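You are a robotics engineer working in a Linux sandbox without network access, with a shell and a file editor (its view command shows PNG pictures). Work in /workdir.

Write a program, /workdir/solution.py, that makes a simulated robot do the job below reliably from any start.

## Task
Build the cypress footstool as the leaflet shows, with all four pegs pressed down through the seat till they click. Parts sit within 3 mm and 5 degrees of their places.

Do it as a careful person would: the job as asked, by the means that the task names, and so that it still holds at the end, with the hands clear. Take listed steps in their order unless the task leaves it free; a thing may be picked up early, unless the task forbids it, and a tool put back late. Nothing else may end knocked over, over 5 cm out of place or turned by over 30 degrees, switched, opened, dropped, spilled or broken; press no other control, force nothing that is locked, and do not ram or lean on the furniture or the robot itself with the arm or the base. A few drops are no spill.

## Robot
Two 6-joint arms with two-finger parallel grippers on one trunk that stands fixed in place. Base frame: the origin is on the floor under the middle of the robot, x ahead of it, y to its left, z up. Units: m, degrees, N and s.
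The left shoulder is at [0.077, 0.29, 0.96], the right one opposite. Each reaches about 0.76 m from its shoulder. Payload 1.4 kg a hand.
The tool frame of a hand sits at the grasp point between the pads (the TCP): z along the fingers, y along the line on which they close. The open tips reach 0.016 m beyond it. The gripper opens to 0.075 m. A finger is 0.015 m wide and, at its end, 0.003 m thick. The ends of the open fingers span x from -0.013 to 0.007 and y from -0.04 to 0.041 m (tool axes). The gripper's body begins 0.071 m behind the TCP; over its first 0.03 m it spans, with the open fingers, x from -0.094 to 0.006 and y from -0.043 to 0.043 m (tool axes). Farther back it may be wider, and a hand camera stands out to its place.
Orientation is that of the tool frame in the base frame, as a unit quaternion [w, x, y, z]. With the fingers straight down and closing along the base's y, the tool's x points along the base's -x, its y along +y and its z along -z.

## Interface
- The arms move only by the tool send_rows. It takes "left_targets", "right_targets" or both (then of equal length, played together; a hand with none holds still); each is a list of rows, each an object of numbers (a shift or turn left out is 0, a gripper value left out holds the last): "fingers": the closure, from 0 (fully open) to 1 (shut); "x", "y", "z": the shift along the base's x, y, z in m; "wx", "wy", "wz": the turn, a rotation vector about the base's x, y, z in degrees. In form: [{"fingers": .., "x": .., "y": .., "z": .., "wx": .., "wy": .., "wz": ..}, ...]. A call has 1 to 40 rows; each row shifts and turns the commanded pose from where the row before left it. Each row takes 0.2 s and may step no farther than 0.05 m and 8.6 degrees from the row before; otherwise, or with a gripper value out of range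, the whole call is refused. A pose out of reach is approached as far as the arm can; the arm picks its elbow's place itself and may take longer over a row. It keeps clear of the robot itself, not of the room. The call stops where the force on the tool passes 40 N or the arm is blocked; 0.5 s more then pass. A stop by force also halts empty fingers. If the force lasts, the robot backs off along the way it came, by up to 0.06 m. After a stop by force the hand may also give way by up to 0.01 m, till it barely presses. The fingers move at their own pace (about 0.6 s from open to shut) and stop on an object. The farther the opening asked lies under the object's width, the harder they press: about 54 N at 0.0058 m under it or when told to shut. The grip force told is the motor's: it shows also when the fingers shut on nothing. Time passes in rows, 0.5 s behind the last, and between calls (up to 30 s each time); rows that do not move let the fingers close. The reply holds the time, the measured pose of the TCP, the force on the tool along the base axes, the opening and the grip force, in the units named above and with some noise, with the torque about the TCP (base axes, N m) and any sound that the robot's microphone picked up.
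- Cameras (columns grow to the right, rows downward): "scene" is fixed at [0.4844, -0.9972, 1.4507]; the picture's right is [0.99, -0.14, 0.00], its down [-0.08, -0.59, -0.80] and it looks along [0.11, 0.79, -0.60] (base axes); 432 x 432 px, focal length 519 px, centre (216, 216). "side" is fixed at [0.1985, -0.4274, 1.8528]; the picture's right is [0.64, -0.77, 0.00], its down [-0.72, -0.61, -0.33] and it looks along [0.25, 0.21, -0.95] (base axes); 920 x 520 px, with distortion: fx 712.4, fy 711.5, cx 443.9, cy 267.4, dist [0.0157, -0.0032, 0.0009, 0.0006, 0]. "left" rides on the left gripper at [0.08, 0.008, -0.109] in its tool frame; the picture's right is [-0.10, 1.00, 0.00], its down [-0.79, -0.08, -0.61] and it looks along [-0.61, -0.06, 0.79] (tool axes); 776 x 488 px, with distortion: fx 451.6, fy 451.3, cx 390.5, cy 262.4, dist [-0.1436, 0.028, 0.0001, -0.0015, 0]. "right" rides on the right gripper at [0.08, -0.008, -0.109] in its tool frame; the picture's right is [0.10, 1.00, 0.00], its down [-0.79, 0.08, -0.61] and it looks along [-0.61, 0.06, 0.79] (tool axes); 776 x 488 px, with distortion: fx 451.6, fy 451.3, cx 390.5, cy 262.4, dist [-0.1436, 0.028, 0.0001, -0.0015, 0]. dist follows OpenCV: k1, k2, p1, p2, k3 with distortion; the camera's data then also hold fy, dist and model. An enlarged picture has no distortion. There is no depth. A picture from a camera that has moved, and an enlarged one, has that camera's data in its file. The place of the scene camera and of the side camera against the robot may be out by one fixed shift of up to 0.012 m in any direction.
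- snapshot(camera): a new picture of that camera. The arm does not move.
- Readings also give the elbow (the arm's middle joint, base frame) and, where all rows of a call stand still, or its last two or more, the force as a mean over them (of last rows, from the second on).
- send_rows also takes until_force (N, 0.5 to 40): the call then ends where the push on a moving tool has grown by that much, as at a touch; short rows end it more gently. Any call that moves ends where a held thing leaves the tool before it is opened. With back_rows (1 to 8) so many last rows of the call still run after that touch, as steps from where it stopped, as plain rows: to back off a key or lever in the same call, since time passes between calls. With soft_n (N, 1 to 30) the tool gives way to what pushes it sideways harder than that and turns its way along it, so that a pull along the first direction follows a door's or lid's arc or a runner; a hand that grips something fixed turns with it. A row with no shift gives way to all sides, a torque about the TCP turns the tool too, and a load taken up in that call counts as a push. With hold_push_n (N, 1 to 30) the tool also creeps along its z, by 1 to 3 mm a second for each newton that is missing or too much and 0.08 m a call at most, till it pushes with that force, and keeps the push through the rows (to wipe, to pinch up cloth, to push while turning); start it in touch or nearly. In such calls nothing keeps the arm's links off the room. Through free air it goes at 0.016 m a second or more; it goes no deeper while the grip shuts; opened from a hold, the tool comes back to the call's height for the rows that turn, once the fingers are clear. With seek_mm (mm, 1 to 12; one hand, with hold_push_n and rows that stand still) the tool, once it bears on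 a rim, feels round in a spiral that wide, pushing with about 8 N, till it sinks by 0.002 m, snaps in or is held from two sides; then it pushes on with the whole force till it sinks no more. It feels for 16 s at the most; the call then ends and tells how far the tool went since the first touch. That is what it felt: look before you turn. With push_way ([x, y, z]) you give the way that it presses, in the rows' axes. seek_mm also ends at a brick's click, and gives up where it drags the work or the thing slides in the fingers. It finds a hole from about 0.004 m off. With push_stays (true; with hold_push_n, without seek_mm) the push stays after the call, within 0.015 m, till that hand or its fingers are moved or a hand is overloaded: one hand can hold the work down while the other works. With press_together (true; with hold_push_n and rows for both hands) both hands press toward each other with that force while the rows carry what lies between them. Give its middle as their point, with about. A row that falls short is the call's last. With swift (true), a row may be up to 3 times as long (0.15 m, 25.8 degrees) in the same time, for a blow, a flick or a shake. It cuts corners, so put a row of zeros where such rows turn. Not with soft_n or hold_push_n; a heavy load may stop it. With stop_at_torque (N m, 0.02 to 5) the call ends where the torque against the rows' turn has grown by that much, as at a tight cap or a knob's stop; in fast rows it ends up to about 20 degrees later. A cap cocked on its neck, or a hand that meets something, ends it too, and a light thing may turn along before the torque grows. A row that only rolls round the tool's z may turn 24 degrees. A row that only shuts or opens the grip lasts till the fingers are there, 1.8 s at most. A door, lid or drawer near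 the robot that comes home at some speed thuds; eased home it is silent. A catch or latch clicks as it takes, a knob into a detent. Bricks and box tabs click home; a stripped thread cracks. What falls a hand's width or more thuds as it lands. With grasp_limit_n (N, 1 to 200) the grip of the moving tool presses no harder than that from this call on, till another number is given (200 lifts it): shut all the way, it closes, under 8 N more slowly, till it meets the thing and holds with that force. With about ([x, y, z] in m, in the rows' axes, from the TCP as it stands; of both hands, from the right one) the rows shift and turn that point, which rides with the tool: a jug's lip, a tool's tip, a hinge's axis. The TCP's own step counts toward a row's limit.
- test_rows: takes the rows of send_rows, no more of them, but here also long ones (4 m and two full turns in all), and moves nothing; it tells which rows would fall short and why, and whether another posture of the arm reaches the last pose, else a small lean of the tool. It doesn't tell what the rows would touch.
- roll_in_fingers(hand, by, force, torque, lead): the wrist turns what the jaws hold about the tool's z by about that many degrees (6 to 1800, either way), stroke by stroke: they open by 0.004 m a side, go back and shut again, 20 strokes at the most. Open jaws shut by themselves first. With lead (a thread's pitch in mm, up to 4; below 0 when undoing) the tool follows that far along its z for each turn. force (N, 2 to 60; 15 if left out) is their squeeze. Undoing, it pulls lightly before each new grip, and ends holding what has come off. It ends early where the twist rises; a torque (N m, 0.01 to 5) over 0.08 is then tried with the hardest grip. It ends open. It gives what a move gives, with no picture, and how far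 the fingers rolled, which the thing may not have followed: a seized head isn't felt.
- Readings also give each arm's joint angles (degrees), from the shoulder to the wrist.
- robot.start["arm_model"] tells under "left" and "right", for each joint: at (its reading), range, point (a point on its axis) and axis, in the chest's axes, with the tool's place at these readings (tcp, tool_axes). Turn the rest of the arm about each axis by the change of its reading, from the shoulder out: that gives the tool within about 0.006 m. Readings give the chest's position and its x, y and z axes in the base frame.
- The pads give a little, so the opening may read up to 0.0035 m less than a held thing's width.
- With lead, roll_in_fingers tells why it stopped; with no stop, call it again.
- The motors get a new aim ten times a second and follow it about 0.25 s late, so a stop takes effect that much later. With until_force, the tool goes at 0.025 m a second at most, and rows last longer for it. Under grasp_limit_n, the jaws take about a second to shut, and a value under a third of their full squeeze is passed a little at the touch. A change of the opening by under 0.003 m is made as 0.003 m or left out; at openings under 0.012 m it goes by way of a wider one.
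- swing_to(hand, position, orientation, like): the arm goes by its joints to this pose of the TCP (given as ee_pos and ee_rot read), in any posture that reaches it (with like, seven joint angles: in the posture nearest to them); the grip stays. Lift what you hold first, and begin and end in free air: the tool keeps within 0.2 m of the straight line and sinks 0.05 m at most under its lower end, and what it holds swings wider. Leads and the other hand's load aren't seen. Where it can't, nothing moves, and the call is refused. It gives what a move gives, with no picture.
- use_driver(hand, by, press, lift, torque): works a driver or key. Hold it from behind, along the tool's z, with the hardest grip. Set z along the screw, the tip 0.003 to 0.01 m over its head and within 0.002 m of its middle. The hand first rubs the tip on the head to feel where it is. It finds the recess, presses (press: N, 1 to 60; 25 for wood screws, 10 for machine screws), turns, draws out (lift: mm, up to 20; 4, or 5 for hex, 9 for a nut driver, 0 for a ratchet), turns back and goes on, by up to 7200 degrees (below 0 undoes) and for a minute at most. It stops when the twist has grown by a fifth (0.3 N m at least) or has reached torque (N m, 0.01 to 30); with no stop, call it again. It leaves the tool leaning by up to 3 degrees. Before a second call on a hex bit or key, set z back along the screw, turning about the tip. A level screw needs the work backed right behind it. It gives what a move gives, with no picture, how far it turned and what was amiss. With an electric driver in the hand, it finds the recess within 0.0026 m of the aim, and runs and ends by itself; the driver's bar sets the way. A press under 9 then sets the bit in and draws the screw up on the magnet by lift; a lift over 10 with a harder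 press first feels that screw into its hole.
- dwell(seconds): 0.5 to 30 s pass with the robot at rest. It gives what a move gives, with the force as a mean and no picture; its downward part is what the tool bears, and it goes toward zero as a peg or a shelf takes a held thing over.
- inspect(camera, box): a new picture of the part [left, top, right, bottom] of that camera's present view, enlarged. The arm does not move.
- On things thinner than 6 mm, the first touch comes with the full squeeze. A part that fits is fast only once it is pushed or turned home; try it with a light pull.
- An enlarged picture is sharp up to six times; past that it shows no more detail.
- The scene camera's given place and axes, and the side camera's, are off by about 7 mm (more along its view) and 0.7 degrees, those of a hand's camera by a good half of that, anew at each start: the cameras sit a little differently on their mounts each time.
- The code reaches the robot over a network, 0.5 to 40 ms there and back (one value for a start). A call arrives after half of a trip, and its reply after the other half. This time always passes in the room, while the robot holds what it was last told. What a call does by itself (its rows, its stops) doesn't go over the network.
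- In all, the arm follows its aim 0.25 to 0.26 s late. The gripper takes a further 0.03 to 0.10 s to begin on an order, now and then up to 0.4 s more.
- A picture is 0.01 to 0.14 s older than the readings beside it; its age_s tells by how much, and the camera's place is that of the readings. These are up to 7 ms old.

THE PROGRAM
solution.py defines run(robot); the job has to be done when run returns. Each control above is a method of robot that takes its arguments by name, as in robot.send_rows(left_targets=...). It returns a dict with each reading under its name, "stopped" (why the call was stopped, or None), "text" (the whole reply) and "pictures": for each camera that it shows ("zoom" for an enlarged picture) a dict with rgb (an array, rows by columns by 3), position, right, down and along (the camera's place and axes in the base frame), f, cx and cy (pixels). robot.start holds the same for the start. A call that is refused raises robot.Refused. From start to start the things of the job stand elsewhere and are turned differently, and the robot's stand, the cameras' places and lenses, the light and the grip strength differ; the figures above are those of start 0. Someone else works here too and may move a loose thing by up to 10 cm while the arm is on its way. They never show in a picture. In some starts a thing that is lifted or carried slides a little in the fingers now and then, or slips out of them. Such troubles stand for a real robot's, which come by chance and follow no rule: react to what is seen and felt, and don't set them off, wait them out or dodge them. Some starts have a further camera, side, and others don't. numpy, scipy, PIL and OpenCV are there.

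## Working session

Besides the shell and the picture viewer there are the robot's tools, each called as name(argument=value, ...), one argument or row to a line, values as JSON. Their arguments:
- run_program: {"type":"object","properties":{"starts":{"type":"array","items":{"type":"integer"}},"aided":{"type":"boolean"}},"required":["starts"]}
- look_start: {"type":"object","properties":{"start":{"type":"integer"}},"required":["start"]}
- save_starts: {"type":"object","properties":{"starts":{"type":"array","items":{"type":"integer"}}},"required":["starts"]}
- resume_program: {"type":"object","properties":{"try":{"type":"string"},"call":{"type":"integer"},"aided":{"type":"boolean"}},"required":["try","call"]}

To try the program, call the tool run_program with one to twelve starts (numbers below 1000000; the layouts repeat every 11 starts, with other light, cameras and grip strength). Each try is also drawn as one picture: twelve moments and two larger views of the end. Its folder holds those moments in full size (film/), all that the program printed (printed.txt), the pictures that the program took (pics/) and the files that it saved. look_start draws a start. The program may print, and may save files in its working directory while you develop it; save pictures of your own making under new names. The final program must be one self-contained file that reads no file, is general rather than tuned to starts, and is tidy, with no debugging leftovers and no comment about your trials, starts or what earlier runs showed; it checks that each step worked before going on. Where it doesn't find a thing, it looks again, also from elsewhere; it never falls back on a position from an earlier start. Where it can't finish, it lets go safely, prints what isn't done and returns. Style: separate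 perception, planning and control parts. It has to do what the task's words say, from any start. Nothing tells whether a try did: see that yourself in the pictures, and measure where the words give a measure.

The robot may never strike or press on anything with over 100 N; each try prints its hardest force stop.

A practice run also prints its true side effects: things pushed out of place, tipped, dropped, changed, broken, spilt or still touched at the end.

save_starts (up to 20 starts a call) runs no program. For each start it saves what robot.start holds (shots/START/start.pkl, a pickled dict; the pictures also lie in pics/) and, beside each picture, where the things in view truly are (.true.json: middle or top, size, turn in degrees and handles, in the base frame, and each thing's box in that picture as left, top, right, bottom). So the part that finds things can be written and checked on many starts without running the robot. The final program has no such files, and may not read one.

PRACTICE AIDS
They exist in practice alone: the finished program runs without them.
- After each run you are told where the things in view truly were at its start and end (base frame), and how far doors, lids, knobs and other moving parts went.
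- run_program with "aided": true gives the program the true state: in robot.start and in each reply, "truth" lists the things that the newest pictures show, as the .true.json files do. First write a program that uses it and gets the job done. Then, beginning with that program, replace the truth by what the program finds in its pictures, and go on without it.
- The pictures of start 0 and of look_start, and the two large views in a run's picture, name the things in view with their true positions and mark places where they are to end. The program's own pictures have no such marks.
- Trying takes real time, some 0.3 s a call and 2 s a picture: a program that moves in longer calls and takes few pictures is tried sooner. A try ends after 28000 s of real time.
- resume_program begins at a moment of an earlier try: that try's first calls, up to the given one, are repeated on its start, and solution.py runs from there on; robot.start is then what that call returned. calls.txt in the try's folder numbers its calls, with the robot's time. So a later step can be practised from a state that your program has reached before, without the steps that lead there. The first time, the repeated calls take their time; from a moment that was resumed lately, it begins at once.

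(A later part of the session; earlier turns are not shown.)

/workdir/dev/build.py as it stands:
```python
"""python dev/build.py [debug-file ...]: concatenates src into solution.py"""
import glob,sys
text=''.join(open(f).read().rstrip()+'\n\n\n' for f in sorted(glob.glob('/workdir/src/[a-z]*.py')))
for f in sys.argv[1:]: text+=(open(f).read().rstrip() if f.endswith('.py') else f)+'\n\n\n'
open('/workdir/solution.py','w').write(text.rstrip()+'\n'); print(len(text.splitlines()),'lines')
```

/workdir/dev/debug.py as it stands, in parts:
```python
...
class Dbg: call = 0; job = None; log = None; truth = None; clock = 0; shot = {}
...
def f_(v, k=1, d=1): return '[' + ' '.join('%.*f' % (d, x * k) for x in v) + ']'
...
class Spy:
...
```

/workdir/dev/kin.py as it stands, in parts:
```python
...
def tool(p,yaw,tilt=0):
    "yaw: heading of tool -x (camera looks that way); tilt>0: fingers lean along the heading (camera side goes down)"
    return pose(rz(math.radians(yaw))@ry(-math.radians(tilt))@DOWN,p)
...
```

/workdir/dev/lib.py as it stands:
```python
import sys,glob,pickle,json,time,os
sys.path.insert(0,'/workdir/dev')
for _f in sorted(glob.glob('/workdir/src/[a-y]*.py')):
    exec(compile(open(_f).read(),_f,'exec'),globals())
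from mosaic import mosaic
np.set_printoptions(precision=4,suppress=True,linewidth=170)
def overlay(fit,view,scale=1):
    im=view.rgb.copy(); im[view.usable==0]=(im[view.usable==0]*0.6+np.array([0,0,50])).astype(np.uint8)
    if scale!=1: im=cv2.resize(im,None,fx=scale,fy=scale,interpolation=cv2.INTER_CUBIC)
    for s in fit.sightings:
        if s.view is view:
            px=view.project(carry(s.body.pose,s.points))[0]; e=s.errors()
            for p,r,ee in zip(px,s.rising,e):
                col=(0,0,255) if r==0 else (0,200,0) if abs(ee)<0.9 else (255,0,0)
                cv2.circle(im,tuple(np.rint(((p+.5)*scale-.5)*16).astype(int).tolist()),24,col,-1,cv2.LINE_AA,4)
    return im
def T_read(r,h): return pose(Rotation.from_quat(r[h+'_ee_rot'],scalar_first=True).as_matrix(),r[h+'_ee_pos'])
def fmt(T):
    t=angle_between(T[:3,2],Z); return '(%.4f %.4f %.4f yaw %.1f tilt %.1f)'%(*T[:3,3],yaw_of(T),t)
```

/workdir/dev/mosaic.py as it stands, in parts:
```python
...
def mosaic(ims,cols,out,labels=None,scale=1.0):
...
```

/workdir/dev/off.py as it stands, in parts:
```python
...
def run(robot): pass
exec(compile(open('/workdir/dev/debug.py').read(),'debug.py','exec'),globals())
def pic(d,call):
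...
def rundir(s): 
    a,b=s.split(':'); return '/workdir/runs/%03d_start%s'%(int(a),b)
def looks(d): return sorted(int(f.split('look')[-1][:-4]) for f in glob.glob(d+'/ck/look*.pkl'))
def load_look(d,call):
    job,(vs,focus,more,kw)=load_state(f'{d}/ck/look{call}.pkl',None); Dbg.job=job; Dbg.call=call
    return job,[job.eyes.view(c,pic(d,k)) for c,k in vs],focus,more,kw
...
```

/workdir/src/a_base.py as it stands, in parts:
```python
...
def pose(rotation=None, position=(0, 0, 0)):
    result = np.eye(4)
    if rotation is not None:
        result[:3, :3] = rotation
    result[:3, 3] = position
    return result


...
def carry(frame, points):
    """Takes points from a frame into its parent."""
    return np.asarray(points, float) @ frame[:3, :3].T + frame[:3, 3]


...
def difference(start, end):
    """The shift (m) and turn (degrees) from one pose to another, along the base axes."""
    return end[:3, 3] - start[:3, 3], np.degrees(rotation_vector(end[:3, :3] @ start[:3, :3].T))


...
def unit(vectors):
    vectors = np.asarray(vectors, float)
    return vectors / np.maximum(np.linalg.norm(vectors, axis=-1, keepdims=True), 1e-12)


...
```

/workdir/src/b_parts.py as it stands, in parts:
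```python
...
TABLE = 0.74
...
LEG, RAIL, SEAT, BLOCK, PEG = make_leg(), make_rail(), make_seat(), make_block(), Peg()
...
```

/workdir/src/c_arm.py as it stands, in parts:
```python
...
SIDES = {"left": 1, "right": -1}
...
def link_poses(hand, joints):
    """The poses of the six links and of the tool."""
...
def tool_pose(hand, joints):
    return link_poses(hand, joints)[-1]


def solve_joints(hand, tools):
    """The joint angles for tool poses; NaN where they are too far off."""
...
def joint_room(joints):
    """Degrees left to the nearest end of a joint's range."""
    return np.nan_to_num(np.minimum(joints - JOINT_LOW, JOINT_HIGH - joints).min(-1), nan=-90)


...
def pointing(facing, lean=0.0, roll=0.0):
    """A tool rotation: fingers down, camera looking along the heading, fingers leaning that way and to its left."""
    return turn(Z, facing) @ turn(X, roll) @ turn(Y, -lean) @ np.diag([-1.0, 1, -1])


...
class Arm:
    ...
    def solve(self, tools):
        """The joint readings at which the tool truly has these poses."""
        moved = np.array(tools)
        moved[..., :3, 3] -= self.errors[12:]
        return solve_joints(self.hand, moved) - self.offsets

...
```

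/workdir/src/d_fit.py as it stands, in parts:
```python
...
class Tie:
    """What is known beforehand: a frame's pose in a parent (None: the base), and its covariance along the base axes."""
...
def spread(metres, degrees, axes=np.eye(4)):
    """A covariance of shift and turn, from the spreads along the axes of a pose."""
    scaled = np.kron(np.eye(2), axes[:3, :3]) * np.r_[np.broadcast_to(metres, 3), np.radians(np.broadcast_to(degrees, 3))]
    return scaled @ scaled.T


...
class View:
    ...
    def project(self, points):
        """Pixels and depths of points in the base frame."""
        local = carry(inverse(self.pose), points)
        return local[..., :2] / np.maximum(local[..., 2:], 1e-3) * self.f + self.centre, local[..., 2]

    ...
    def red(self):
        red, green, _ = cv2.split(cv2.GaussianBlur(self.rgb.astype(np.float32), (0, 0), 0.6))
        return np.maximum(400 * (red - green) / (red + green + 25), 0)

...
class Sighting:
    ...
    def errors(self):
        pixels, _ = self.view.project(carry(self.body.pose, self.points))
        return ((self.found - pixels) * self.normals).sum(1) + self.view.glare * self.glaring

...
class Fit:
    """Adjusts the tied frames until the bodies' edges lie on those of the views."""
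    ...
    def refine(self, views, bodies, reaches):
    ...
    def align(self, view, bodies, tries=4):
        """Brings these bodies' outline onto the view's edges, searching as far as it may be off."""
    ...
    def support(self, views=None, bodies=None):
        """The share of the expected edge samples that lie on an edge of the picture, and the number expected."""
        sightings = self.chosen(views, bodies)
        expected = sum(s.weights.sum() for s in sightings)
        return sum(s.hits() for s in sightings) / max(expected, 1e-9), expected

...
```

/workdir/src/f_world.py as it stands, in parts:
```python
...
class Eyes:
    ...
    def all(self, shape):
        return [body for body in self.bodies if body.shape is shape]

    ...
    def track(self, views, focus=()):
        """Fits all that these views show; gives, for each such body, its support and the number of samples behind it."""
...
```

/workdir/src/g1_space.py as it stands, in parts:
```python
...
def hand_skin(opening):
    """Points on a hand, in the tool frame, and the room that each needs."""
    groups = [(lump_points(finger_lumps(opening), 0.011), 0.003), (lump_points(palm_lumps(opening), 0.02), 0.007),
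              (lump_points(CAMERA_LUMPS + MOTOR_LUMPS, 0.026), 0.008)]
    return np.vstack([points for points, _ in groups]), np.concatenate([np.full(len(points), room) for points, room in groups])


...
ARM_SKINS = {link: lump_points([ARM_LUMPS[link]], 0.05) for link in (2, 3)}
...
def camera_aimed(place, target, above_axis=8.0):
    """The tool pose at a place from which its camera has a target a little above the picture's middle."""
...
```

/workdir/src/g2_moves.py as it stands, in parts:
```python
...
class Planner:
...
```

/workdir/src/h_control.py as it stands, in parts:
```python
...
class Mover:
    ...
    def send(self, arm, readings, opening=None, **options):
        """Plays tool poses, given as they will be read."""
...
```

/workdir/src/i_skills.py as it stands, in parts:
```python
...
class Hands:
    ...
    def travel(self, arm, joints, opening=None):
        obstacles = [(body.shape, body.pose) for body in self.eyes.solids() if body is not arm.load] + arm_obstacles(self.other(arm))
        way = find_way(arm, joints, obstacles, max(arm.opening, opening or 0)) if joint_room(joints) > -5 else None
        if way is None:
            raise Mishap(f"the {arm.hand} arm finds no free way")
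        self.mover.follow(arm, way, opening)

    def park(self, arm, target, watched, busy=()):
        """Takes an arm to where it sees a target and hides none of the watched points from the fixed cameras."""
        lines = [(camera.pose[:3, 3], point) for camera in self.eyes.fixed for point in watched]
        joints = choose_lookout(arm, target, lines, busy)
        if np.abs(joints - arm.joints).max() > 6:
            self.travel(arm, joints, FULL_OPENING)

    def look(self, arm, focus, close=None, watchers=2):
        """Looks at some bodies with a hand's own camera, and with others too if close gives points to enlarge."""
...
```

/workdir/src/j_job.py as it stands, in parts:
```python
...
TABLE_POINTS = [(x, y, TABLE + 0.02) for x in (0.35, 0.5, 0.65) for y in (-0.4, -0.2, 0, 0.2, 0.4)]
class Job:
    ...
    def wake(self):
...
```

```bash
cd /workdir && sed -n '/advance at call 132/,/Traceback/p' runs/008_start10/log.txt | cut -c1-220; sed -n '/advance at call 44/,/Traceback/p' runs/008_start7/log.txt | cut -c1-220;  sed -n '/advance at call 236/,/Traceback/p' runs/008_start6/log.txt | cut -c1-220; sed -n '/^fit_in/,/advance at call 78/p' runs/008_start6/log.txt | head -40| cut -c1-200
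```

```text
== advance at call 132 138s site [381.4 -200.7 740.0] y89.8 t0.0 built 4 leg[0.6 -0.9 0.0] y0.3 t0.0 leg[0.8 -0.9 -0.0] y0.5 t0.0 rail[0.9 0.0 0.3] y0.4 t0.1 seat[-0.1 -0.0 0.4] y-0.0 t0.0 
park left    
   133 142s l n16 cmd[-150.6 458.4 60.3] 40.4d got[-151.8 458.4 59.8] F[-0 1 1] w74.5 g0    
take right peg [409.3 1.6 745.9] y-176.9 t90.0  
   134 146s r n16 cmd[116.0 308.4 -267.4] 42.9d got[113.5 309.4 -267.3] F[-1 -1 0] w32.2 g0    
 look 135 r 0.6s r 0.50/40 P 0.58/32 d[1.1 0.8 0.1] 5.8 tool r[-0.4 -3.5 -3.7] 0.7 s[4 5 5]
   136 148s r n2 cmd[4.6 -2.3 2.2] 5.7d got[5.4 -3.2 1.6] F[0 1 -1] w32.2 g0    
   137 149s r n3 cmd[33.4 2.0 -29.1] 0.2d got[33.6 1.3 -27.1] F[-1 -1 -0] w32.2 g0    
 look 138 r 0.5s P 0.60/34 d[0.0 1.8 0.0] 4.0 tool r[-2.6 0.6 -2.2] 0.3 s[3 4 4]
   139 150s r n1 cmd[2.3 -0.1 -3.0] 4.0d got[2.3 1.5 -2.7] F[0 1 -1] w32.2 g0    
   140 151s r n1 cmd[-0.3 -1.1 -0.5] 0.2d got[-0.2 -2.1 -1.3] F[0 -0 0] w32.2 g0    
   141 152s r n5 cmd[0.0 0.0 -5.0] 0.0d got[0.3 0.5 -1.2] F[-1 -0 1] w32.2 g0 {'until_force': 8} STOP in row 5 (right hand): touch  ['stopped in row 5 (right hand)']
   142 153s r n1 cmd[0.0 0.0 0.0] 0.0d got[1.1 0.3 0.5] F[0 1 1] w10.1 g58    
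   143 154s r n2 cmd[0.0 0.0 24.9] 0.0d got[-0.4 -1.3 23.8] F[1 0 -1] w10.1 g58    
fit_in right    
   144 157s r n32 cmd[37.8 -311.7 159.6] 132.7d got[-40.0 18.2 262.5] F[0 0 -1] w0.0 g44  STOP in row 11 (right hand): the held thing left the tool; the commanded pose is now the measured one heard: thud ['heard', 'stopp
Traceback (most recent call last):
== advance at call 44 61s site [380.3 -200.2 740.0] y90.2 t0.0 built 1 leg[0.0 0.0 0.0] y-0.0 t0.0 
park right    
   45 64s r n9 cmd[-127.5 -14.6 86.7] 52.1d got[-126.8 -16.5 88.0] F[1 0 1] w74.6 g0    
take left leg [533.9 42.3 740.0] y60.9 t0.0  
   46 67s l n12 cmd[278.0 -242.4 -77.5] 33.7d got[275.9 -242.2 -78.5] F[-2 1 -1] w55.0 g0    
 look 47 l 0.4s L 0.81/135 tool l[2.2 4.7 -5.2] 1.1 s[5 7 7]
   48 68s l n1 cmd[0.7 -5.5 -4.6] 1.8d got[0.3 -3.9 -6.3] F[1 -1 1] w55.0 g0    
   49 70s l n5 cmd[24.2 -15.2 -61.7] 0.2d got[24.8 -17.2 -59.0] F[-1 0 1] w55.0 g0    
   50 70s l n1 cmd[-0.4 1.2 -2.0] 0.2d got[0.0 1.1 -3.6] F[2 -1 -1] w55.0 g0    
 look 51 l 0.3s L 0.82/126 d[0.4 -0.2 0.1] 0.1 tool l[-0.1 1.7 -2.4] 0.5 s[3 4 4]
   52 71s l n1 cmd[-0.4 -1.0 -2.3] 0.4d got[-0.6 -0.7 -1.8] F[2 -0 0] w55.0 g0    
   53 72s l n1 cmd[0.0 0.0 0.0] 0.0d got[-0.2 -0.1 -0.1] F[-2 1 0] w21.6 g59    
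   54 73s l n2 cmd[0.1 -0.1 25.0] 0.0d got[0.2 0.9 23.4] F[-2 2 -1] w21.7 g59    
fit_in left    
   55 75s l n11 cmd[-155.7 -163.5 6.5] 28.7d got[-50.6 -89.7 54.5] F[-2 3 -1] w0.0 g41  STOP in row 6 (left hand): the held thing left the tool; the commanded pose is now the measured one  ['stopped in row 6 (left hand)'
Traceback (most recent call last):
== advance at call 236 205s site [498.5 26.5 740.0] y90.1 t0.0 built 4 leg[0.8 -0.9 0.0] y0.1 t0.0 leg[0.1 0.4 0.0] y0.2 t0.0 rail[0.9 -0.7 0.9] y0.5 t0.1 seat[0.1 0.1 -0.0] y-0.0 t0.1 
park right    
   237 208s r n4 cmd[3.2 -3.6 -3.5] 8.7d got[2.5 -3.6 -5.1] F[0 -1 1] w75.0 g0    
take left peg [352.6 87.9 746.0] y27.1 t90.1  
   238 212s l n19 cmd[-197.4 4.8 -139.4] 120.5d got[-189.8 -4.7 -127.7] F[-0 -1 -0] w31.8 g0   left hand out of reach, approached as far as the arm can: row 18 (row 18: the arm would meet the robot's body; short by 0.006
 look 239 l 0.4s s 0.45/27 P 0.77/34 d[1.1 -0.2 -0.0] 3.1 p 0.46/27 p 0.26/10 tool l[0.3 2.2 -2.3] 0.8 s[4 5 4]
   240 214s l n2 cmd[-6.9 8.7 -11.5] 4.4d got[-0.1 0.0 -0.1] F[0 -1 -1] w31.8 g0   left hand out of reach, approached as far as the arm can: row 1 (row 1: the arm would meet the robot's body; short by 0.009 m and 2.0 deg
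   241 214s l n1 cmd[-4.1 5.2 -6.8] 2.7d got[0.0 0.0 0.0] F[-1 1 0] w31.8 g0   left hand out of reach, approached as far as the arm can: row 1 (row 1: the arm would meet the robot's body; short by 0.01 m and 3.0 degrees)
   242 215s l n1 cmd[-4.1 5.2 -6.8] 2.7d got[0.0 0.1 0.0] F[-1 0 1] w31.8 g0   left hand out of reach, approached as far as the arm can: row 1 (row 1: the arm would meet the robot's body; short by 0.009 m and 3.0 degrees
   243 216s l n1 cmd[-4.1 5.2 -6.8] 2.7d got[0.0 0.0 0.0] F[-1 1 1] w31.8 g0   left hand out of reach, approached as far as the arm can: row 1 (row 1: the arm would meet the robot's body; short by 0.01 m and 3.0 degrees)
   244 217s l n4 cmd[24.8 23.5 -39.7] 4.8d got[24.4 23.6 -39.6] F[-1 -1 -1] w31.8 g0    
 look 245 l 1.1s P 0.47/33 d[-0.6 -0.8 0.0] 0.4 p 0.51/29 tool
Traceback (most recent call last):
fit_in left    
   44 60s l n6 cmd[-75.6 -48.7 3.4] 10.9d got[-74.4 -47.5 2.4] F[2 -1 -0] w21.8 g57    
 look 47 lri 0.9s L 0.90/461 L* 0.90/288 d[-0.2 3.4 -2.2] 0.7 p 0.67/20 tool l[0.2 2.3 -2.0] 0.6 s[4 4 5] r[0.4 -2.3 0.8] 1.1 s[3 3 3]
   48 62s l n2 cmd[-2.2 -3.2 -23.7] 0.8d got[-3.0 -2.6 -21.5] F[0 -0 -2] w21.8 g57    
   49 63s l n1 cmd[0.5 -0.2 -1.5] 0.3d got[1.1 -1.3 -2.8] F[-2 2 -2] w21.8 g58    
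   50 64s l n1 cmd[-0.2 0.6 0.1] 0.2d got[0.2 0.2 0.3] F[1 0 -1] w21.8 g58    
   51 64s l n1 cmd[-0.3 0.5 -0.0] 0.1d got[-1.7 0.8 -1.2] F[1 -1 -2] w21.8 g57    
 look 54 lri 1.0s L 0.90/493 L* 0.93/282 d[-0.3 0.8 -0.1] 0.1 tool l[-0.4 0.5 -0.1] 0.2 s[2 3 3]
   55 66s l n1 cmd[1.6 -0.5 1.2] 0.4d got[1.4 -1.1 1.8] F[-2 2 -3] w21.8 g57    
 look 58 lri 0.7s L 0.90/489 L* 0.93/296 d[0.4 0.1 0.8] 0.1 p 0.68/36 tool l[0.4 0.3 0.8] 0.1 s[1 1 1]
   59 68s l n1 cmd[-0.3 0.3 -3.4] 0.2d got[-0.7 0.5 -2.4] F[-0 0 -0] w21.8 g57    
   60 69s l n1 cmd[0.3 -0.1 -0.6] 0.2d got[0.1 0.4 -1.2] F[-0 0 -2] w21.8 g57    
   61 69s l n1 cmd[0.2 -0.3 0.1] 0.2d got[0.1 -0.7 0.2] F[2 -0 -1] w21.8 g57    
   62 70s l n1 cmd[0.1 0.1 -0.0] 0.3d got[0.9 -0.1 0.9] F[-0 0 -2] w21.8 g57    
   63 71s l n1 cmd[-0.4 0.2 -0.6] 0.2d got[-0.2 0.5 -0.6] F[0 -0 -2] w21.8 g57    
   64 72s l n1 cmd[-0.3 -0.1 -0.2] 0.1d got[-0.4 0.2 0.0] F[-0 0 -1] w21.8 g57    
   65 72s l n1 cmd[-0.1 -0.2 -0.2] 0.3d got[0.2 0.2 -0.8] F[-2 2 -2] w21.8 g57    
   66 73s l n1 cmd[-0.2 -0.3 0.2] 0.1d got[-0.2 -1.0 0.5] F[-0 1 -2] w21.8 g57    
   67 74s l n1 cmd[-0.1 0.3 -0.1] 0.1d got[-0.2 -0.2 -0.3] F[1 0 -0] w21.8 g57    
   68 74s l n1 cmd[0.1 0.5 0.1] 0.1d got[-0.1 -0.1 -0.1] F[1 -0 0] w21.8 g57    
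   69 75s l n1 cmd[0.1 0.5 0.1] 0.1d got[0.1 0.5 0.4] F[2 -1 -0] w21.8 g57    
   70 76s l n1 cmd[0.1 0.2 -0.1] 0.1d got[0.3 1.1 0.0] F[-1 1 -2] w21.8 g56    
 look 73 lri 0.8s L 0.90/495 L* 0.93/283 d[-1.0 -1.4 -0.4] 0.2 tool l[-1.0 -1.6 -0.4] 0.3 s[2 2 3]
let_go left  
   74 78s l n1 cmd[0.0 0.0 0.0] 0.0d got[0.1 -0.5 -0.2] F[0 0 0] w54.7 g0    
   75 80s l n5 cmd[-28.2 -0.1 67.8] 0.1d got[-26.9 0.5 67.8] F[0 0 -1] w54.7 g0    
 look 78 lri 0.6s L 0.88/577 L 0.93/454 d[0.5 -0.2 -0.7] 0.2 tool l[1.0 1.1 -0.2] 0.2 s[2 3 3]
== advance at call 78 80s site [498.9 26.8 740.0] y90.5 t0.0 built 1 leg[0.0 -0.0 0.1] y-0.0 t0.0 leg[-1.1 0.9 0.0] y-0.6 t0.1 
fit_in left    
   87 88s l n3 cmd[2.3 0.9 5.1] 0.9d got[3.4 1.2 5.7] F[1 -1 -2] w21.6 g57    
 look 90 lrc 0.8s L 0.91/453 L* 0.94/408 d[-1.4 -1.4 -1.1] 0.3 p 0.50/26 tool l[-0.7 -0.8 -1.0] 0.1 s[2 2 2]
   91 90s l n2 cmd[0.4 0.7 -24.2] 0.4d got[0.1 1.5 -21.6] F[-1 -1 -1] w21.6 g58    
   92 91s l n1 cmd[0.1 -0.5 -1.7] 0.3d got[0.3 -0.9 -2.8] F[-3 1 -2] w21.6 g56    
 look 95 lrc 0.7s L 0.86/421 L* 0.94/404 d[1.6 1.2 0.9] 0.3 p 0.51/26 tool l[1.2 1.3 0.8] 0.3 s[2 2 2]
   96 93s l n1 cmd[-1.5 -1.2 -0.9] 0.4d got[-0.8 -0.6 -1.1] F[2 -1 -2] w21.6 g57    
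   97 93s l n1 cmd[-0.4 -0.4 0.1] 0.0d got[-0.4 -0.1 -0.3] F[0 0 -2] w21.6 g57    
 look 100 lrc 0.7s L 0.88/440 L* 0.94/414 d[-0.3 1.2 -1.1] 0.2 p 0.64/26 tool l[-0.0 1.2 -1.0] 0.2 s[1 1 1]
   101 95s l n1 cmd[-0.3 -1.8 1.5] 0.2d got[-0.2 -2.6 2.1] F[2 -0 -2] w21.6 g56    
 look 104 lrc 0.7s L 0.88/441 L* 0.93/411 d[0.0 0.4 0.1] 0.1 p 0.67/26 tool
   105 97s l n1 cmd[-0.2 0.6 -2.7] 0.1d got[-0.8 0.2 -2.4] F[0 -1 -2] w21.6 g57    
```

```bash
cd /workdir && W=700 python dev/off.py 8:10 135 138 && cp view/m1.png view/m2.png && W=700 python dev/off.py 8:6 239 245 && python -c "
import cv2,numpy as np
cv2.imwrite('view/m1.png',np.vstack([cv2.imread('view/m2.png'),cv2.imread('view/m1.png')]))"; sed -n '/^take/,/Traceback/p' runs/008_start2/log.txt | cut -c1-200
```

```text
 look 135 r 1.0s r 0.50/40 P 0.58/32 d[1.1 0.8 0.1] 5.8 tool r[-0.4 -3.5 -3.7] 0.7 s[4 5 5]
 look 138 r 0.7s P 0.60/34 d[0.0 1.8 0.0] 4.0 tool r[-2.6 0.6 -2.2] 0.3 s[3 4 4]
 look 239 l 0.6s s 0.45/27 P 0.77/34 d[1.1 -0.2 -0.0] 3.1 p 0.46/27 p 0.26/10 tool l[0.3 2.2 -2.3] 0.8 s[4 5 4]
 look 245 l 1.1s P 0.47/33 d[-0.6 -0.8 0.0] 0.4 p 0.51/29 tool
take right peg [398.7 0.3 746.0] y-124.6 t90.0  
   8 24s r n12 cmd[162.8 289.0 -208.5] 36.8d got[161.7 289.0 -210.4] F[-2 -2 -0] w31.9 g0    
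 look 9 r 0.2s P 0.80/39 d[1.1 -0.2 -0.0] 0.4 tool r[-0.9 0.1 -15.0] 0.2 s[8 6 10]
   10 25s r n1 cmd[3.2 0.1 0.6] 1.0d got[2.4 0.4 0.4] F[-1 -1 0] w31.9 g0    
   11 26s r n2 cmd[0.6 -0.5 -28.7] 0.2d got[1.1 -0.3 -27.6] F[-1 -1 1] w31.9 g0    
 look 12 r 0.2s P 0.80/39 tool r[-0.3 0.8 0.1] 0.1 s[2 2 2]
   13 26s r n1 cmd[-0.1 -1.0 -4.3] 0.5d got[0.6 -1.1 -4.4] F[-1 0 0] w31.9 g0    
   14 28s r n5 cmd[0.0 0.0 -5.0] 0.0d got[-0.8 -0.1 -0.9] F[-2 -1 -0] w31.9 g0 {'until_force': 8} STOP in row 5 (right hand): touch  ['stopped in row 5 (right hand)']
   15 29s r n1 cmd[0.0 0.0 0.0] 0.0d got[-0.1 0.0 0.0] F[0 -0 -0] w10.6 g59    
   16 30s r n2 cmd[0.2 0.2 24.9] 0.0d got[0.8 -0.8 22.4] F[0 1 -0] w10.6 g59    
put_down right   
Traceback (most recent call last):
```

View /workdir/view/m1.png

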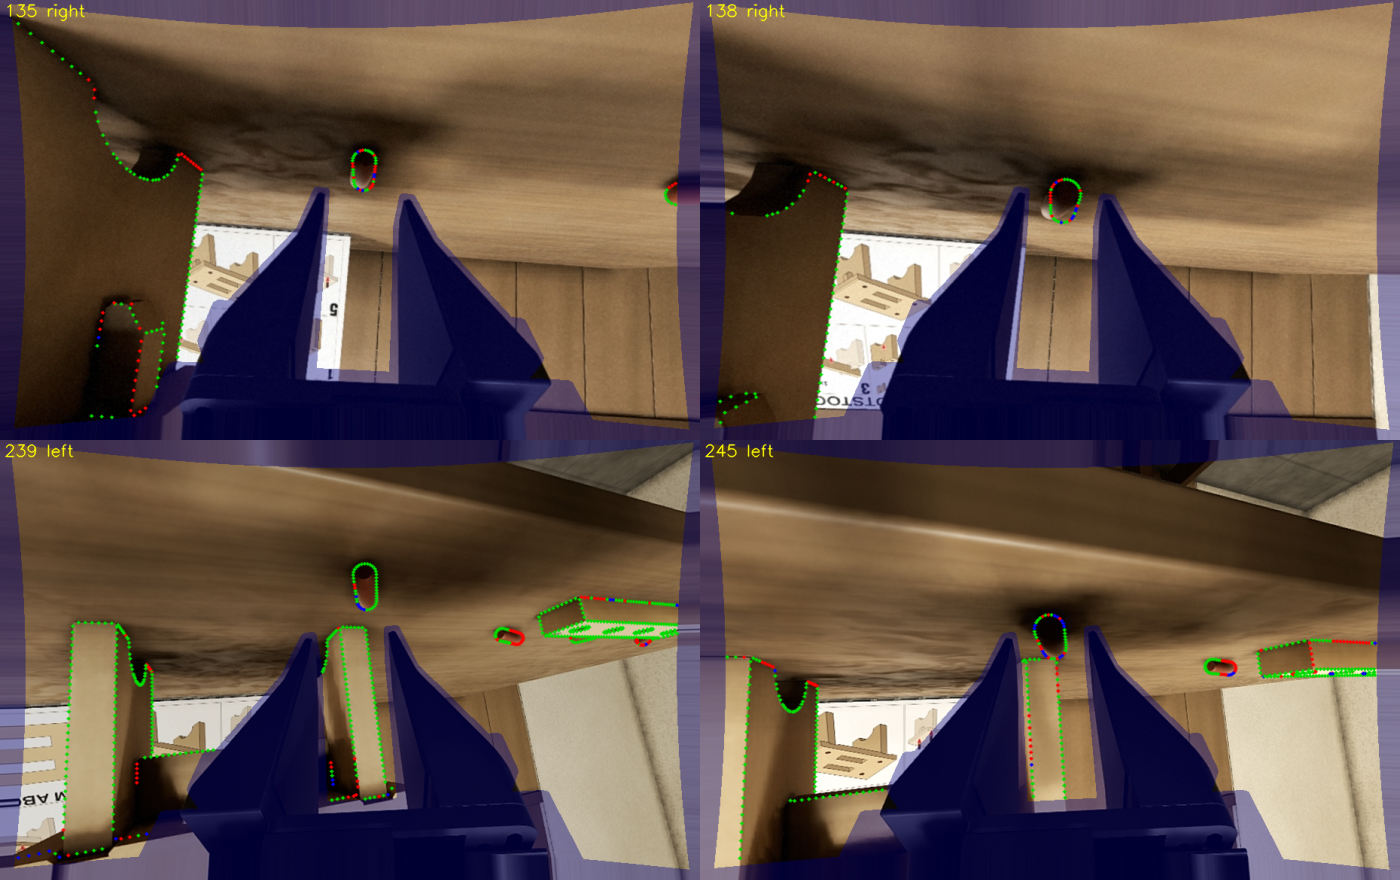

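```bash
cd /workdir && cat > /tmp/t.py <<'EOF'
import sys; sys.path.insert(0,'/workdir/dev')
from off import *
ims=[]
for r,c in [('8:10',135),('8:10',138),('8:6',239),('8:6',245),('8:2',9),('8:2',12)]:
    job,views,focus,more,kw=load_look(rundir(r),c); job.eyes.track(views,focus); v=views[0]
    u,w=v.project(focus[0].middle)[0].astype(int); sl=np.s_[w-60:w+60,u-50:u+50]
    g=(255*(v.rgb[sl]/255.0)**0.6).astype(np.uint8)
    ims.append(np.vstack([g,np.repeat((v.red[sl]*1.2).clip(0,255).astype(np.uint8)[...,None],3,2)]))
mosaic(ims,6,'view/m1.png',None,2.6)
EOF
python /tmp/t.py >/dev/null
```

```text
(no output)
```

View /workdir/view/m1.png

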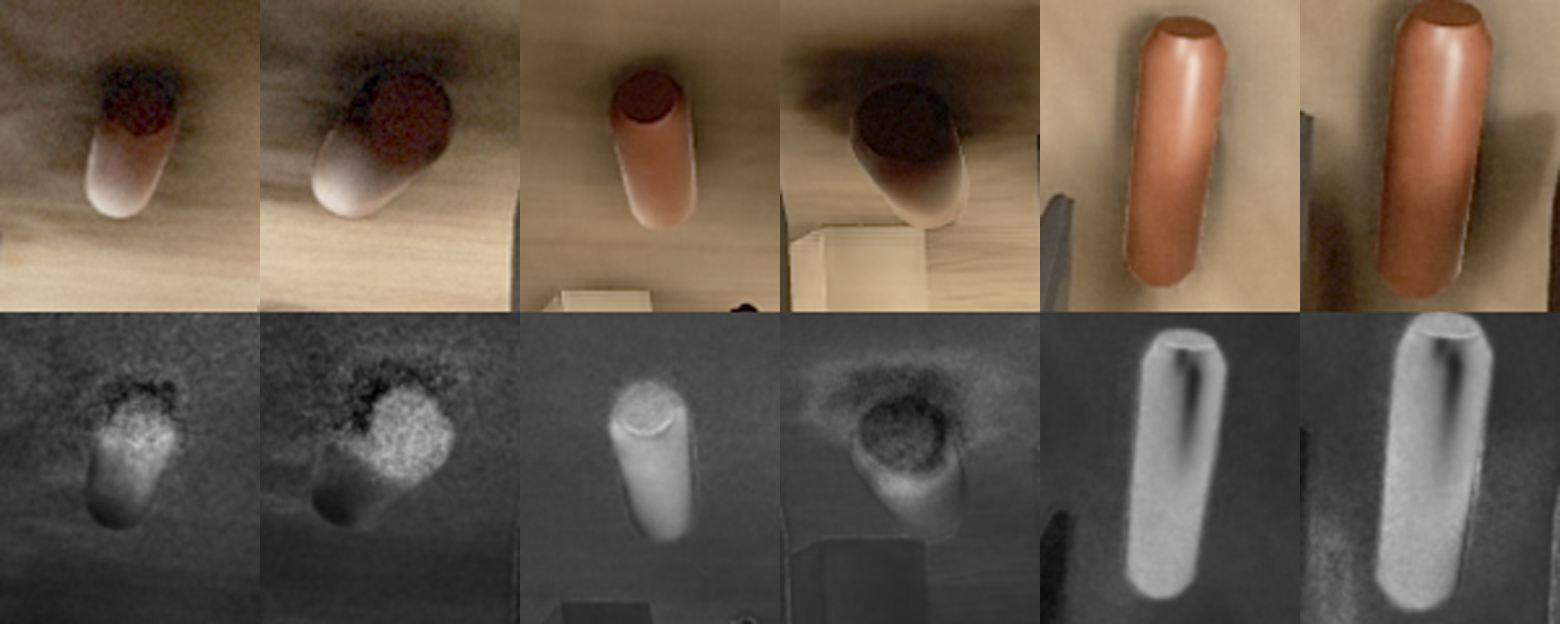

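```bash
cd /workdir && cat > /tmp/exp.py <<'EOF'
def run(robot):
    Dbg.log=open('log.txt','w'); spy=Spy(robot); job=Job(spy)
    Planner.choose_site=lambda *a:(np.eye(4),[])
    job.wake(); H=job.hands; rng=np.random.default_rng(1); tests=[]
    for arm in job.arms:
        s=SIDES[arm.hand]
        for k in range(12):
            poses=[]
            for n in range(8):
                while True:
                    T=pose(pointing(rng.uniform(-180,180),rng.uniform(-50,50),0),(rng.uniform(0.2,0.45),s*rng.uniform(-0.25,0.3),rng.uniform(0.75,1.05)))
                    if joint_room(solve_joints(arm.hand,T))>2: break
                row=dict(zip(("x","y","z","wx","wy","wz"),np.concatenate(difference(arm.reading,T)).tolist()))
                r=robot.test_rows(**{arm.hand+'_targets':[row]}); tests.append((arm.hand,T,r['text'][:600]))
    pickle.dump(tests,open('tests.pkl','wb'))
    for arm in job.arms:
        s=SIDES[arm.hand]; target=job.eyes.all(SEAT if s>0 else LEG)[0].middle
        if s<0: target=np.mean([b.middle for b in job.eyes.all(LEG)],0)
        place=target-0.14*unit((target-[0.06,s*0.3,0])*[1,1,0]); place[2]=0.95
        H.travel(arm,arm.solve(camera_aimed(place,target)))
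        H.look(arm,[])
        q0=arm.joints.copy(); last=arm.reading
        for k in range(22):
            T=tool_pose(arm.hand,q0+rng.uniform(-0.5,0.5,6))
            H.mover.send(arm,[pose(T[:3,:3]@last[:3,:3].T@arm.reading[:3,:3],T[:3,3]-last[:3,3]+arm.reading[:3,3])]); last=T
            H.look(arm,[])
        H.park(arm,np.array([0.47,s*0.2,TABLE]),TABLE_POINTS)
EOF
python dev/build.py dev/debug.py /tmp/exp.py
```

```text
2421 lines
```

run_program(
  starts=[6,10],
)

```text
start 6: the program ran to its end; ended at 75 s after 293 calls; force stops 0; side effects: none; picture: runs/009_start6/film.png
truly, at the start (base frame, m): footstool leg middle [0.576, 0.153, 0.806], turned -79.0 degrees; footstool leg middle [0.576, -0.06, 0.806], turned -80.0 degrees; footstool rail middle [0.491, -0.221, 0.762], turned -167.0 degrees; footstool seat middle [0.619, 0.396, 0.751], turned 137.0 degrees; cherry peg middle [0.437, 0.272, 0.746], turned 163.0 degrees; cherry peg middle [0.356, 0.081, 0.746], turned 122.0 degrees; cherry peg middle [0.435, 0.494, 0.746], turned 144.0 degrees; cherry peg middle [0.421, 0.375, 0.746], turned -106.0 degrees
truly, at the end (base frame, m): footstool leg middle [0.576, 0.153, 0.806], turned -79.0 degrees; footstool leg middle [0.576, -0.06, 0.806], turned -80.0 degrees; footstool rail middle [0.491, -0.221, 0.762], turned -167.0 degrees; footstool seat middle [0.619, 0.396, 0.751], turned 137.0 degrees; cherry peg middle [0.437, 0.272, 0.746], turned 163.0 degrees; cherry peg middle [0.356, 0.081, 0.746], turned 122.0 degrees; cherry peg middle [0.435, 0.494, 0.746], turned 144.0 degrees; cherry peg middle [0.421, 0.375, 0.746], turned -106.0 degrees

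start 10: the program ran to its end; ended at 72 s after 292 calls; force stops 0; side effects: none; picture: runs/009_start10/film.png
truly, at the start (base frame, m): footstool leg middle [0.521, 0.057, 0.806], turned -98.0 degrees; footstool leg middle [0.422, -0.211, 0.806], turned -88.0 degrees; footstool rail middle [0.588, -0.306, 0.762], turned 120.0 degrees; footstool seat middle [0.606, 0.213, 0.751], turned 170.0 degrees; cherry peg middle [0.388, 0.178, 0.746], turned 103.0 degrees; cherry peg middle [0.403, 0.287, 0.746], turned -136.0 degrees; cherry peg middle [0.312, 0.377, 0.746], turned 170.0 degrees; cherry peg middle [0.406, 0.007, 0.746], turned 15.0 degrees
truly, at the end (base frame, m): footstool leg middle [0.521, 0.057, 0.806], turned -98.0 degrees; footstool leg middle [0.422, -0.211, 0.806], turned -88.0 degrees; footstool rail middle [0.588, -0.306, 0.762], turned 120.0 degrees; footstool seat middle [0.606, 0.213, 0.751], turned 170.0 degrees; cherry peg middle [0.388, 0.178, 0.746], turned 103.0 degrees; cherry peg middle [0.403, 0.287, 0.746], turned -136.0 degrees; cherry peg middle [0.312, 0.377, 0.746], turned 170.0 degrees; cherry peg middle [0.406, 0.007, 0.746], turned 15.0 degrees
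```

```bash
cd /workdir; python - <<'EOF'
import pickle,collections,re
T=pickle.load(open('runs/009_start6/tests.pkl','rb'))
c=collections.Counter(re.sub(r'[\d.]+','N',t[2])[:330] for t in T)
for k,v in c.most_common(8): print(v,k)
EOF
tail -5 runs/009_start6/log.txt; grep -c . runs/009_start6/calls.txt; ls -l --time-style=full-iso runs/009_start6/{tests.pkl,ck/move*,ck/look7.pkl,solution.py}
```

```text
178 every row is in reach
3 left hand would fall short: row N (row N: the arm would meet the robot's body; short by N m and N degrees; another posture of the arm reaches the last pose)
2 right hand would fall short: row N (row N: the arm would meet the other arm; short by N m and N degrees; no clear posture reaches the last pose from here; it does with the tool turned by [N, N, N] degrees about the base axes)
2 right hand would fall short: row N (row N: the arm would meet the robot's body; short by N m and N degrees; no clear posture reaches the last pose from here; it does with the tool turned by [-N, N, -N] degrees about the base axes)
1 left hand would fall short: row N (row N: the arm would meet the robot's body; short by N m and N degrees; no clear posture reaches the last pose from here; it does with the tool turned by [N, N, N] degrees about the base axes)
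1 left hand would fall short: row N (row N: the arm would meet the other arm; short by N m and N degrees; no clear posture reaches the last pose from here; it does with the tool turned by [-N, -N, -N] degrees about the base axes)
1 left hand would fall short: row N (row N: the arm would meet the robot's body; short by N m and N degrees; no clear posture reaches the last pose from here)
1 right hand would fall short: row N (row N: the arm would meet the robot's body; short by N m and N degrees; no clear posture reaches the last pose from here)
 look 98 r 0.3s  tool r[1.6 -2.5 -0.5] 0.4 s[1 1 1]
   99 72s r n1 cmd[2.9 -5.3 2.1] 0.8d got[1.8 -3.1 1.7] F[0 -0 -0] w75.0 g0    
 look 100 r 0.2s p 0.62/25 p 0.63/19 tool r[-1.3 2.1 0.1] 0.3 s[1 1 1]
park right   
   101 75s r n11 cmd[-227.5 -266.9 68.3] 12.4d got[-225.9 -267.2 67.2] F[-1 0 -1] w75.0 g0    
293
-rw-r--r-- 1 agent agent  11128 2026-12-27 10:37:24.452172072 +0000 runs/009_start6/ck/look7.pkl
-rw-r--r-- 1 agent agent 119651 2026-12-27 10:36:57.325441152 +0000 runs/009_start6/solution.py
-rw-r--r-- 1 agent agent  39131 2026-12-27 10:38:23.669446617 +0000 runs/009_start6/tests.pklls: cannot access 'runs/009_start6/ck/move*': No such file or directory
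```

```bash
cd /workdir && cat > /tmp/t.py <<'EOF'
import sys; sys.path.insert(0,'/workdir/dev')
from off import *
rows=[]
for s in (6,10):
  for h,T,txt in pickle.load(open(f'runs/009_start{s}/tests.pkl','rb')):
    if 'other arm' in txt: continue
    q=solve_joints(h,T); L=link_poses(h,q)
    P=np.vstack([carry(T,hand_skin(0.075)[0])]+[carry(L[k],p) for k,p in ARM_SKINS.items()])*[1,SIDES[h],1]
    near=P[np.abs(P[:,1])<0.16]
    k=near[:,0].argmin() if len(near) else None
    rows.append((near[k,0] if len(near) else 1,'body' in txt,near[k] if len(near) else None,q,txt[60:110] if 'body' in txt else ''))
  if s==6 and 0: break
rows.sort(key=lambda r:r[0]); seen=set()
for r in rows[:110]:
    if round(r[0],4) in seen: continue
    seen.add(round(r[0],4)); print(int(r[1]),f_(r[2],1000,0),f_(r[3],1,0),r[4][10:45]) if len(seen)<34 or r[1] else 0
print([ (f_(r[2],1000,0) if r[2] is not None else '',f_(r[3],1,0)) for r in rows[110:] if r[1]])
EOF
python /tmp/t.py
cat > dev/back.py <<'EOF'
from off import *
Dbg.log=None
def tool_only(job,v):
    arm=v.camera.arm; bodies=[b for b in job.eyes.bodies if b.shape is not PEG]
    fit=Fit([v],[Tie(arm.tool,arm.tool.pose,spread(0.01,2))],job.eyes.bodies); fit.align(v,bodies); fit.refine([v],bodies,(3,2.5)); return arm.tool.pose,fit.support()
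out={}
for s in (6,10):
    d=rundir('9:%d'%s); L=looks(d)[1:]; ref={}
    for c in L:
        job,views,*_=load_look(d,c); v=views[0]; arm=v.camera.arm
        if arm.hand not in ref: ref[arm.hand]=[b.pose for b in job.eyes.bodies]
        for b,p in zip(job.eyes.bodies,ref[arm.hand]): b.pose=p
        T,sup=tool_only(job,v); T=T.copy(); T[:3,3]-=arm.errors[12:]*0
        out.setdefault((s,arm.hand),[]).append((arm.joints,solve_joints(arm.hand,T),arm.reading,T))
pickle.dump(out,open('/tmp/back.pkl','wb'))
EOF
python dev/back.py; python - <<'EOF'
import pickle,numpy as np
np.set_printoptions(precision=2,suppress=True,linewidth=170)
out=pickle.load(open('/tmp/back.pkl','rb'))
for k,v in out.items():
    q=np.array([x[0] for x in v]); t=np.array([x[1] for x in v]); e=(t-q)[1:]; e-=e.mean(0); dq=np.diff(q,axis=0)
    print(k,'q',q[0].round(),'std',e.std(0),'slope on sign',np.array([np.polyfit(np.clip(dq[:,j]/0.2,-1,1),e[:,j],1)[0] for j in range(6)]),'res',np.array([np.std(e[:,j]-np.polyval(np.polyfit(np.clip(dq[:,j]/0.2,-1,1),e[:,j],1),np.clip(dq[:,j]/0.2,-1,1))) for j in range(6)]))
    if k[0]==6 and k[1]=='left':
        for a,b in zip(dq,e): print(a,b)
EOF
```

```text
0 [39 150 1001] [-78 -10 60 53 41 70] 
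0 [41 134 1252] [83 29 12 73 -42 -57] 
0 [54 6 1013] [-76 8 12 36 24 -31] 
0 [59 56 964] [71 -3 30 49 -44 71] 
0 [61 90 1124] [79 55 -51 63 -40 57] 
0 [63 -6 957] [-70 9 24 36 31 -54] 
1 [66 127 1204] [75 36 21 36 -41 -85] t's body; short by 0.09 m and 38.0 
0 [67 3 1069] [70 2 4 60 -36 53] 
0 [72 152 1236] [70 10 22 58 -0 -101] 
0 [73 160 1186] [68 -21 46 61 -25 -100] 
1 [74 147 1170] [-70 19 34 43 13 67] 's body; short by 0.038 m and 16.0 
0 [77 160 1181] [-66 15 31 53 12 54] 
0 [79 152 1245] [-67 10 14 67 5 73] 
1 [80 95 1169] [-73 47 4 50 8 37] 's body; short by 0.136 m and 32.0 
0 [84 160 1171] [64 6 30 58 -48 -85] 
0 [85 80 1140] [-73 55 -17 51 39 92] 
0 [89 127 1024] [-63 -6 52 74 39 48] 
0 [90 157 1305] [-62 24 0 49 6 -19] 
1 [92 155 1172] [62 17 34 40 -39 93] t's body; short by 0.013 m and 3.0 
0 [92 156 1260] [-61 26 9 36 1 -3] 
0 [93 126 1173] [-66 43 -26 65 -10 49] 
0 [96 86 1141] [70 54 -21 48 -34 -106] 
0 [97 148 1206] [62 26 -22 63 -34 53] 
0 [103 155 1298] [58 15 11 65 -8 97] 
0 [104 157 1284] [-57 10 33 26 -7 17] 
0 [104 127 1193] [63 32 -27 41 -23 22] 
0 [108 -143 946] [66 63 -46 75 3 67] 
0 [110 150 1156] [57 -12 46 60 -40 -84] 
0 [111 155 997] [-39 -8 40 41 8 -26] 
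0 [112 107 1169] [63 47 -6 53 0 7] 
0 [112 154 1207] [-56 34 7 19 -8 14] 
0 [112 136 1198] [59 30 -28 85 -3 50] 
0 [114 117 1150] [61 48 -42 48 -19 24] 
1 [119 124 1198] [59 39 27 -7 -38 45] t's body; short by 0.126 m and 11.0
1 [128 83 1139] [62 55 -9 76 -4 -6] t's body; short by 0.046 m and 9.0 
[('[132 157 1148]', '[-49 24 48 -13 11 -18]'), ('[132 157 1148]', '[-49 24 48 -13 11 -18]'), ('[141 158 1218]', '[-46 18 50 -8 18 -28]'), ('[141 158 1218]', '[-46 18 50 -8 18 -28]'), ('[149 148 784]', '[-37 16 66 -16 41 -55]'), ('[149 148 784]', '[-37 16 66 -16 41 -55]'), ('', '[-41 -25 83 29 26 98]'), ('', '[24 -32 58 47 -6 19]'), ('', '[-41 -25 83 29 26 98]'), ('', '[24 -32 58 47 -6 19]')]Traceback (most recent call last):
  File "/workdir/dev/back.py", line 10, in <module>
    job,views,*_=load_look(d,c); v=views[0]; arm=v.camera.arm
                 ~~~~~~~~~^^^^^
  File "/workdir/dev/off.py", line 14, in load_look
    return job,[job.eyes.view(c,pic(d,k)) for c,k in vs],focus,more,kw
                                ~~~^^^^^
  File "/workdir/dev/off.py", line 8, in pic
    f=files[calls.index(call)-len(calls)]; p=json.load(open(f)); p['rgb']=cv2.imread(f[:-5]+'.png')[:,:,::-1].copy(); p['call']=call; return p
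            ~~~~~~~~~~~^^^^^^
ValueError: 9 is not in list
Traceback (most recent call last):
  File "<stdin>", line 3, in <module>
FileNotFoundError: [Errno 2] No such file or directory: '/tmp/back.pkl'
```

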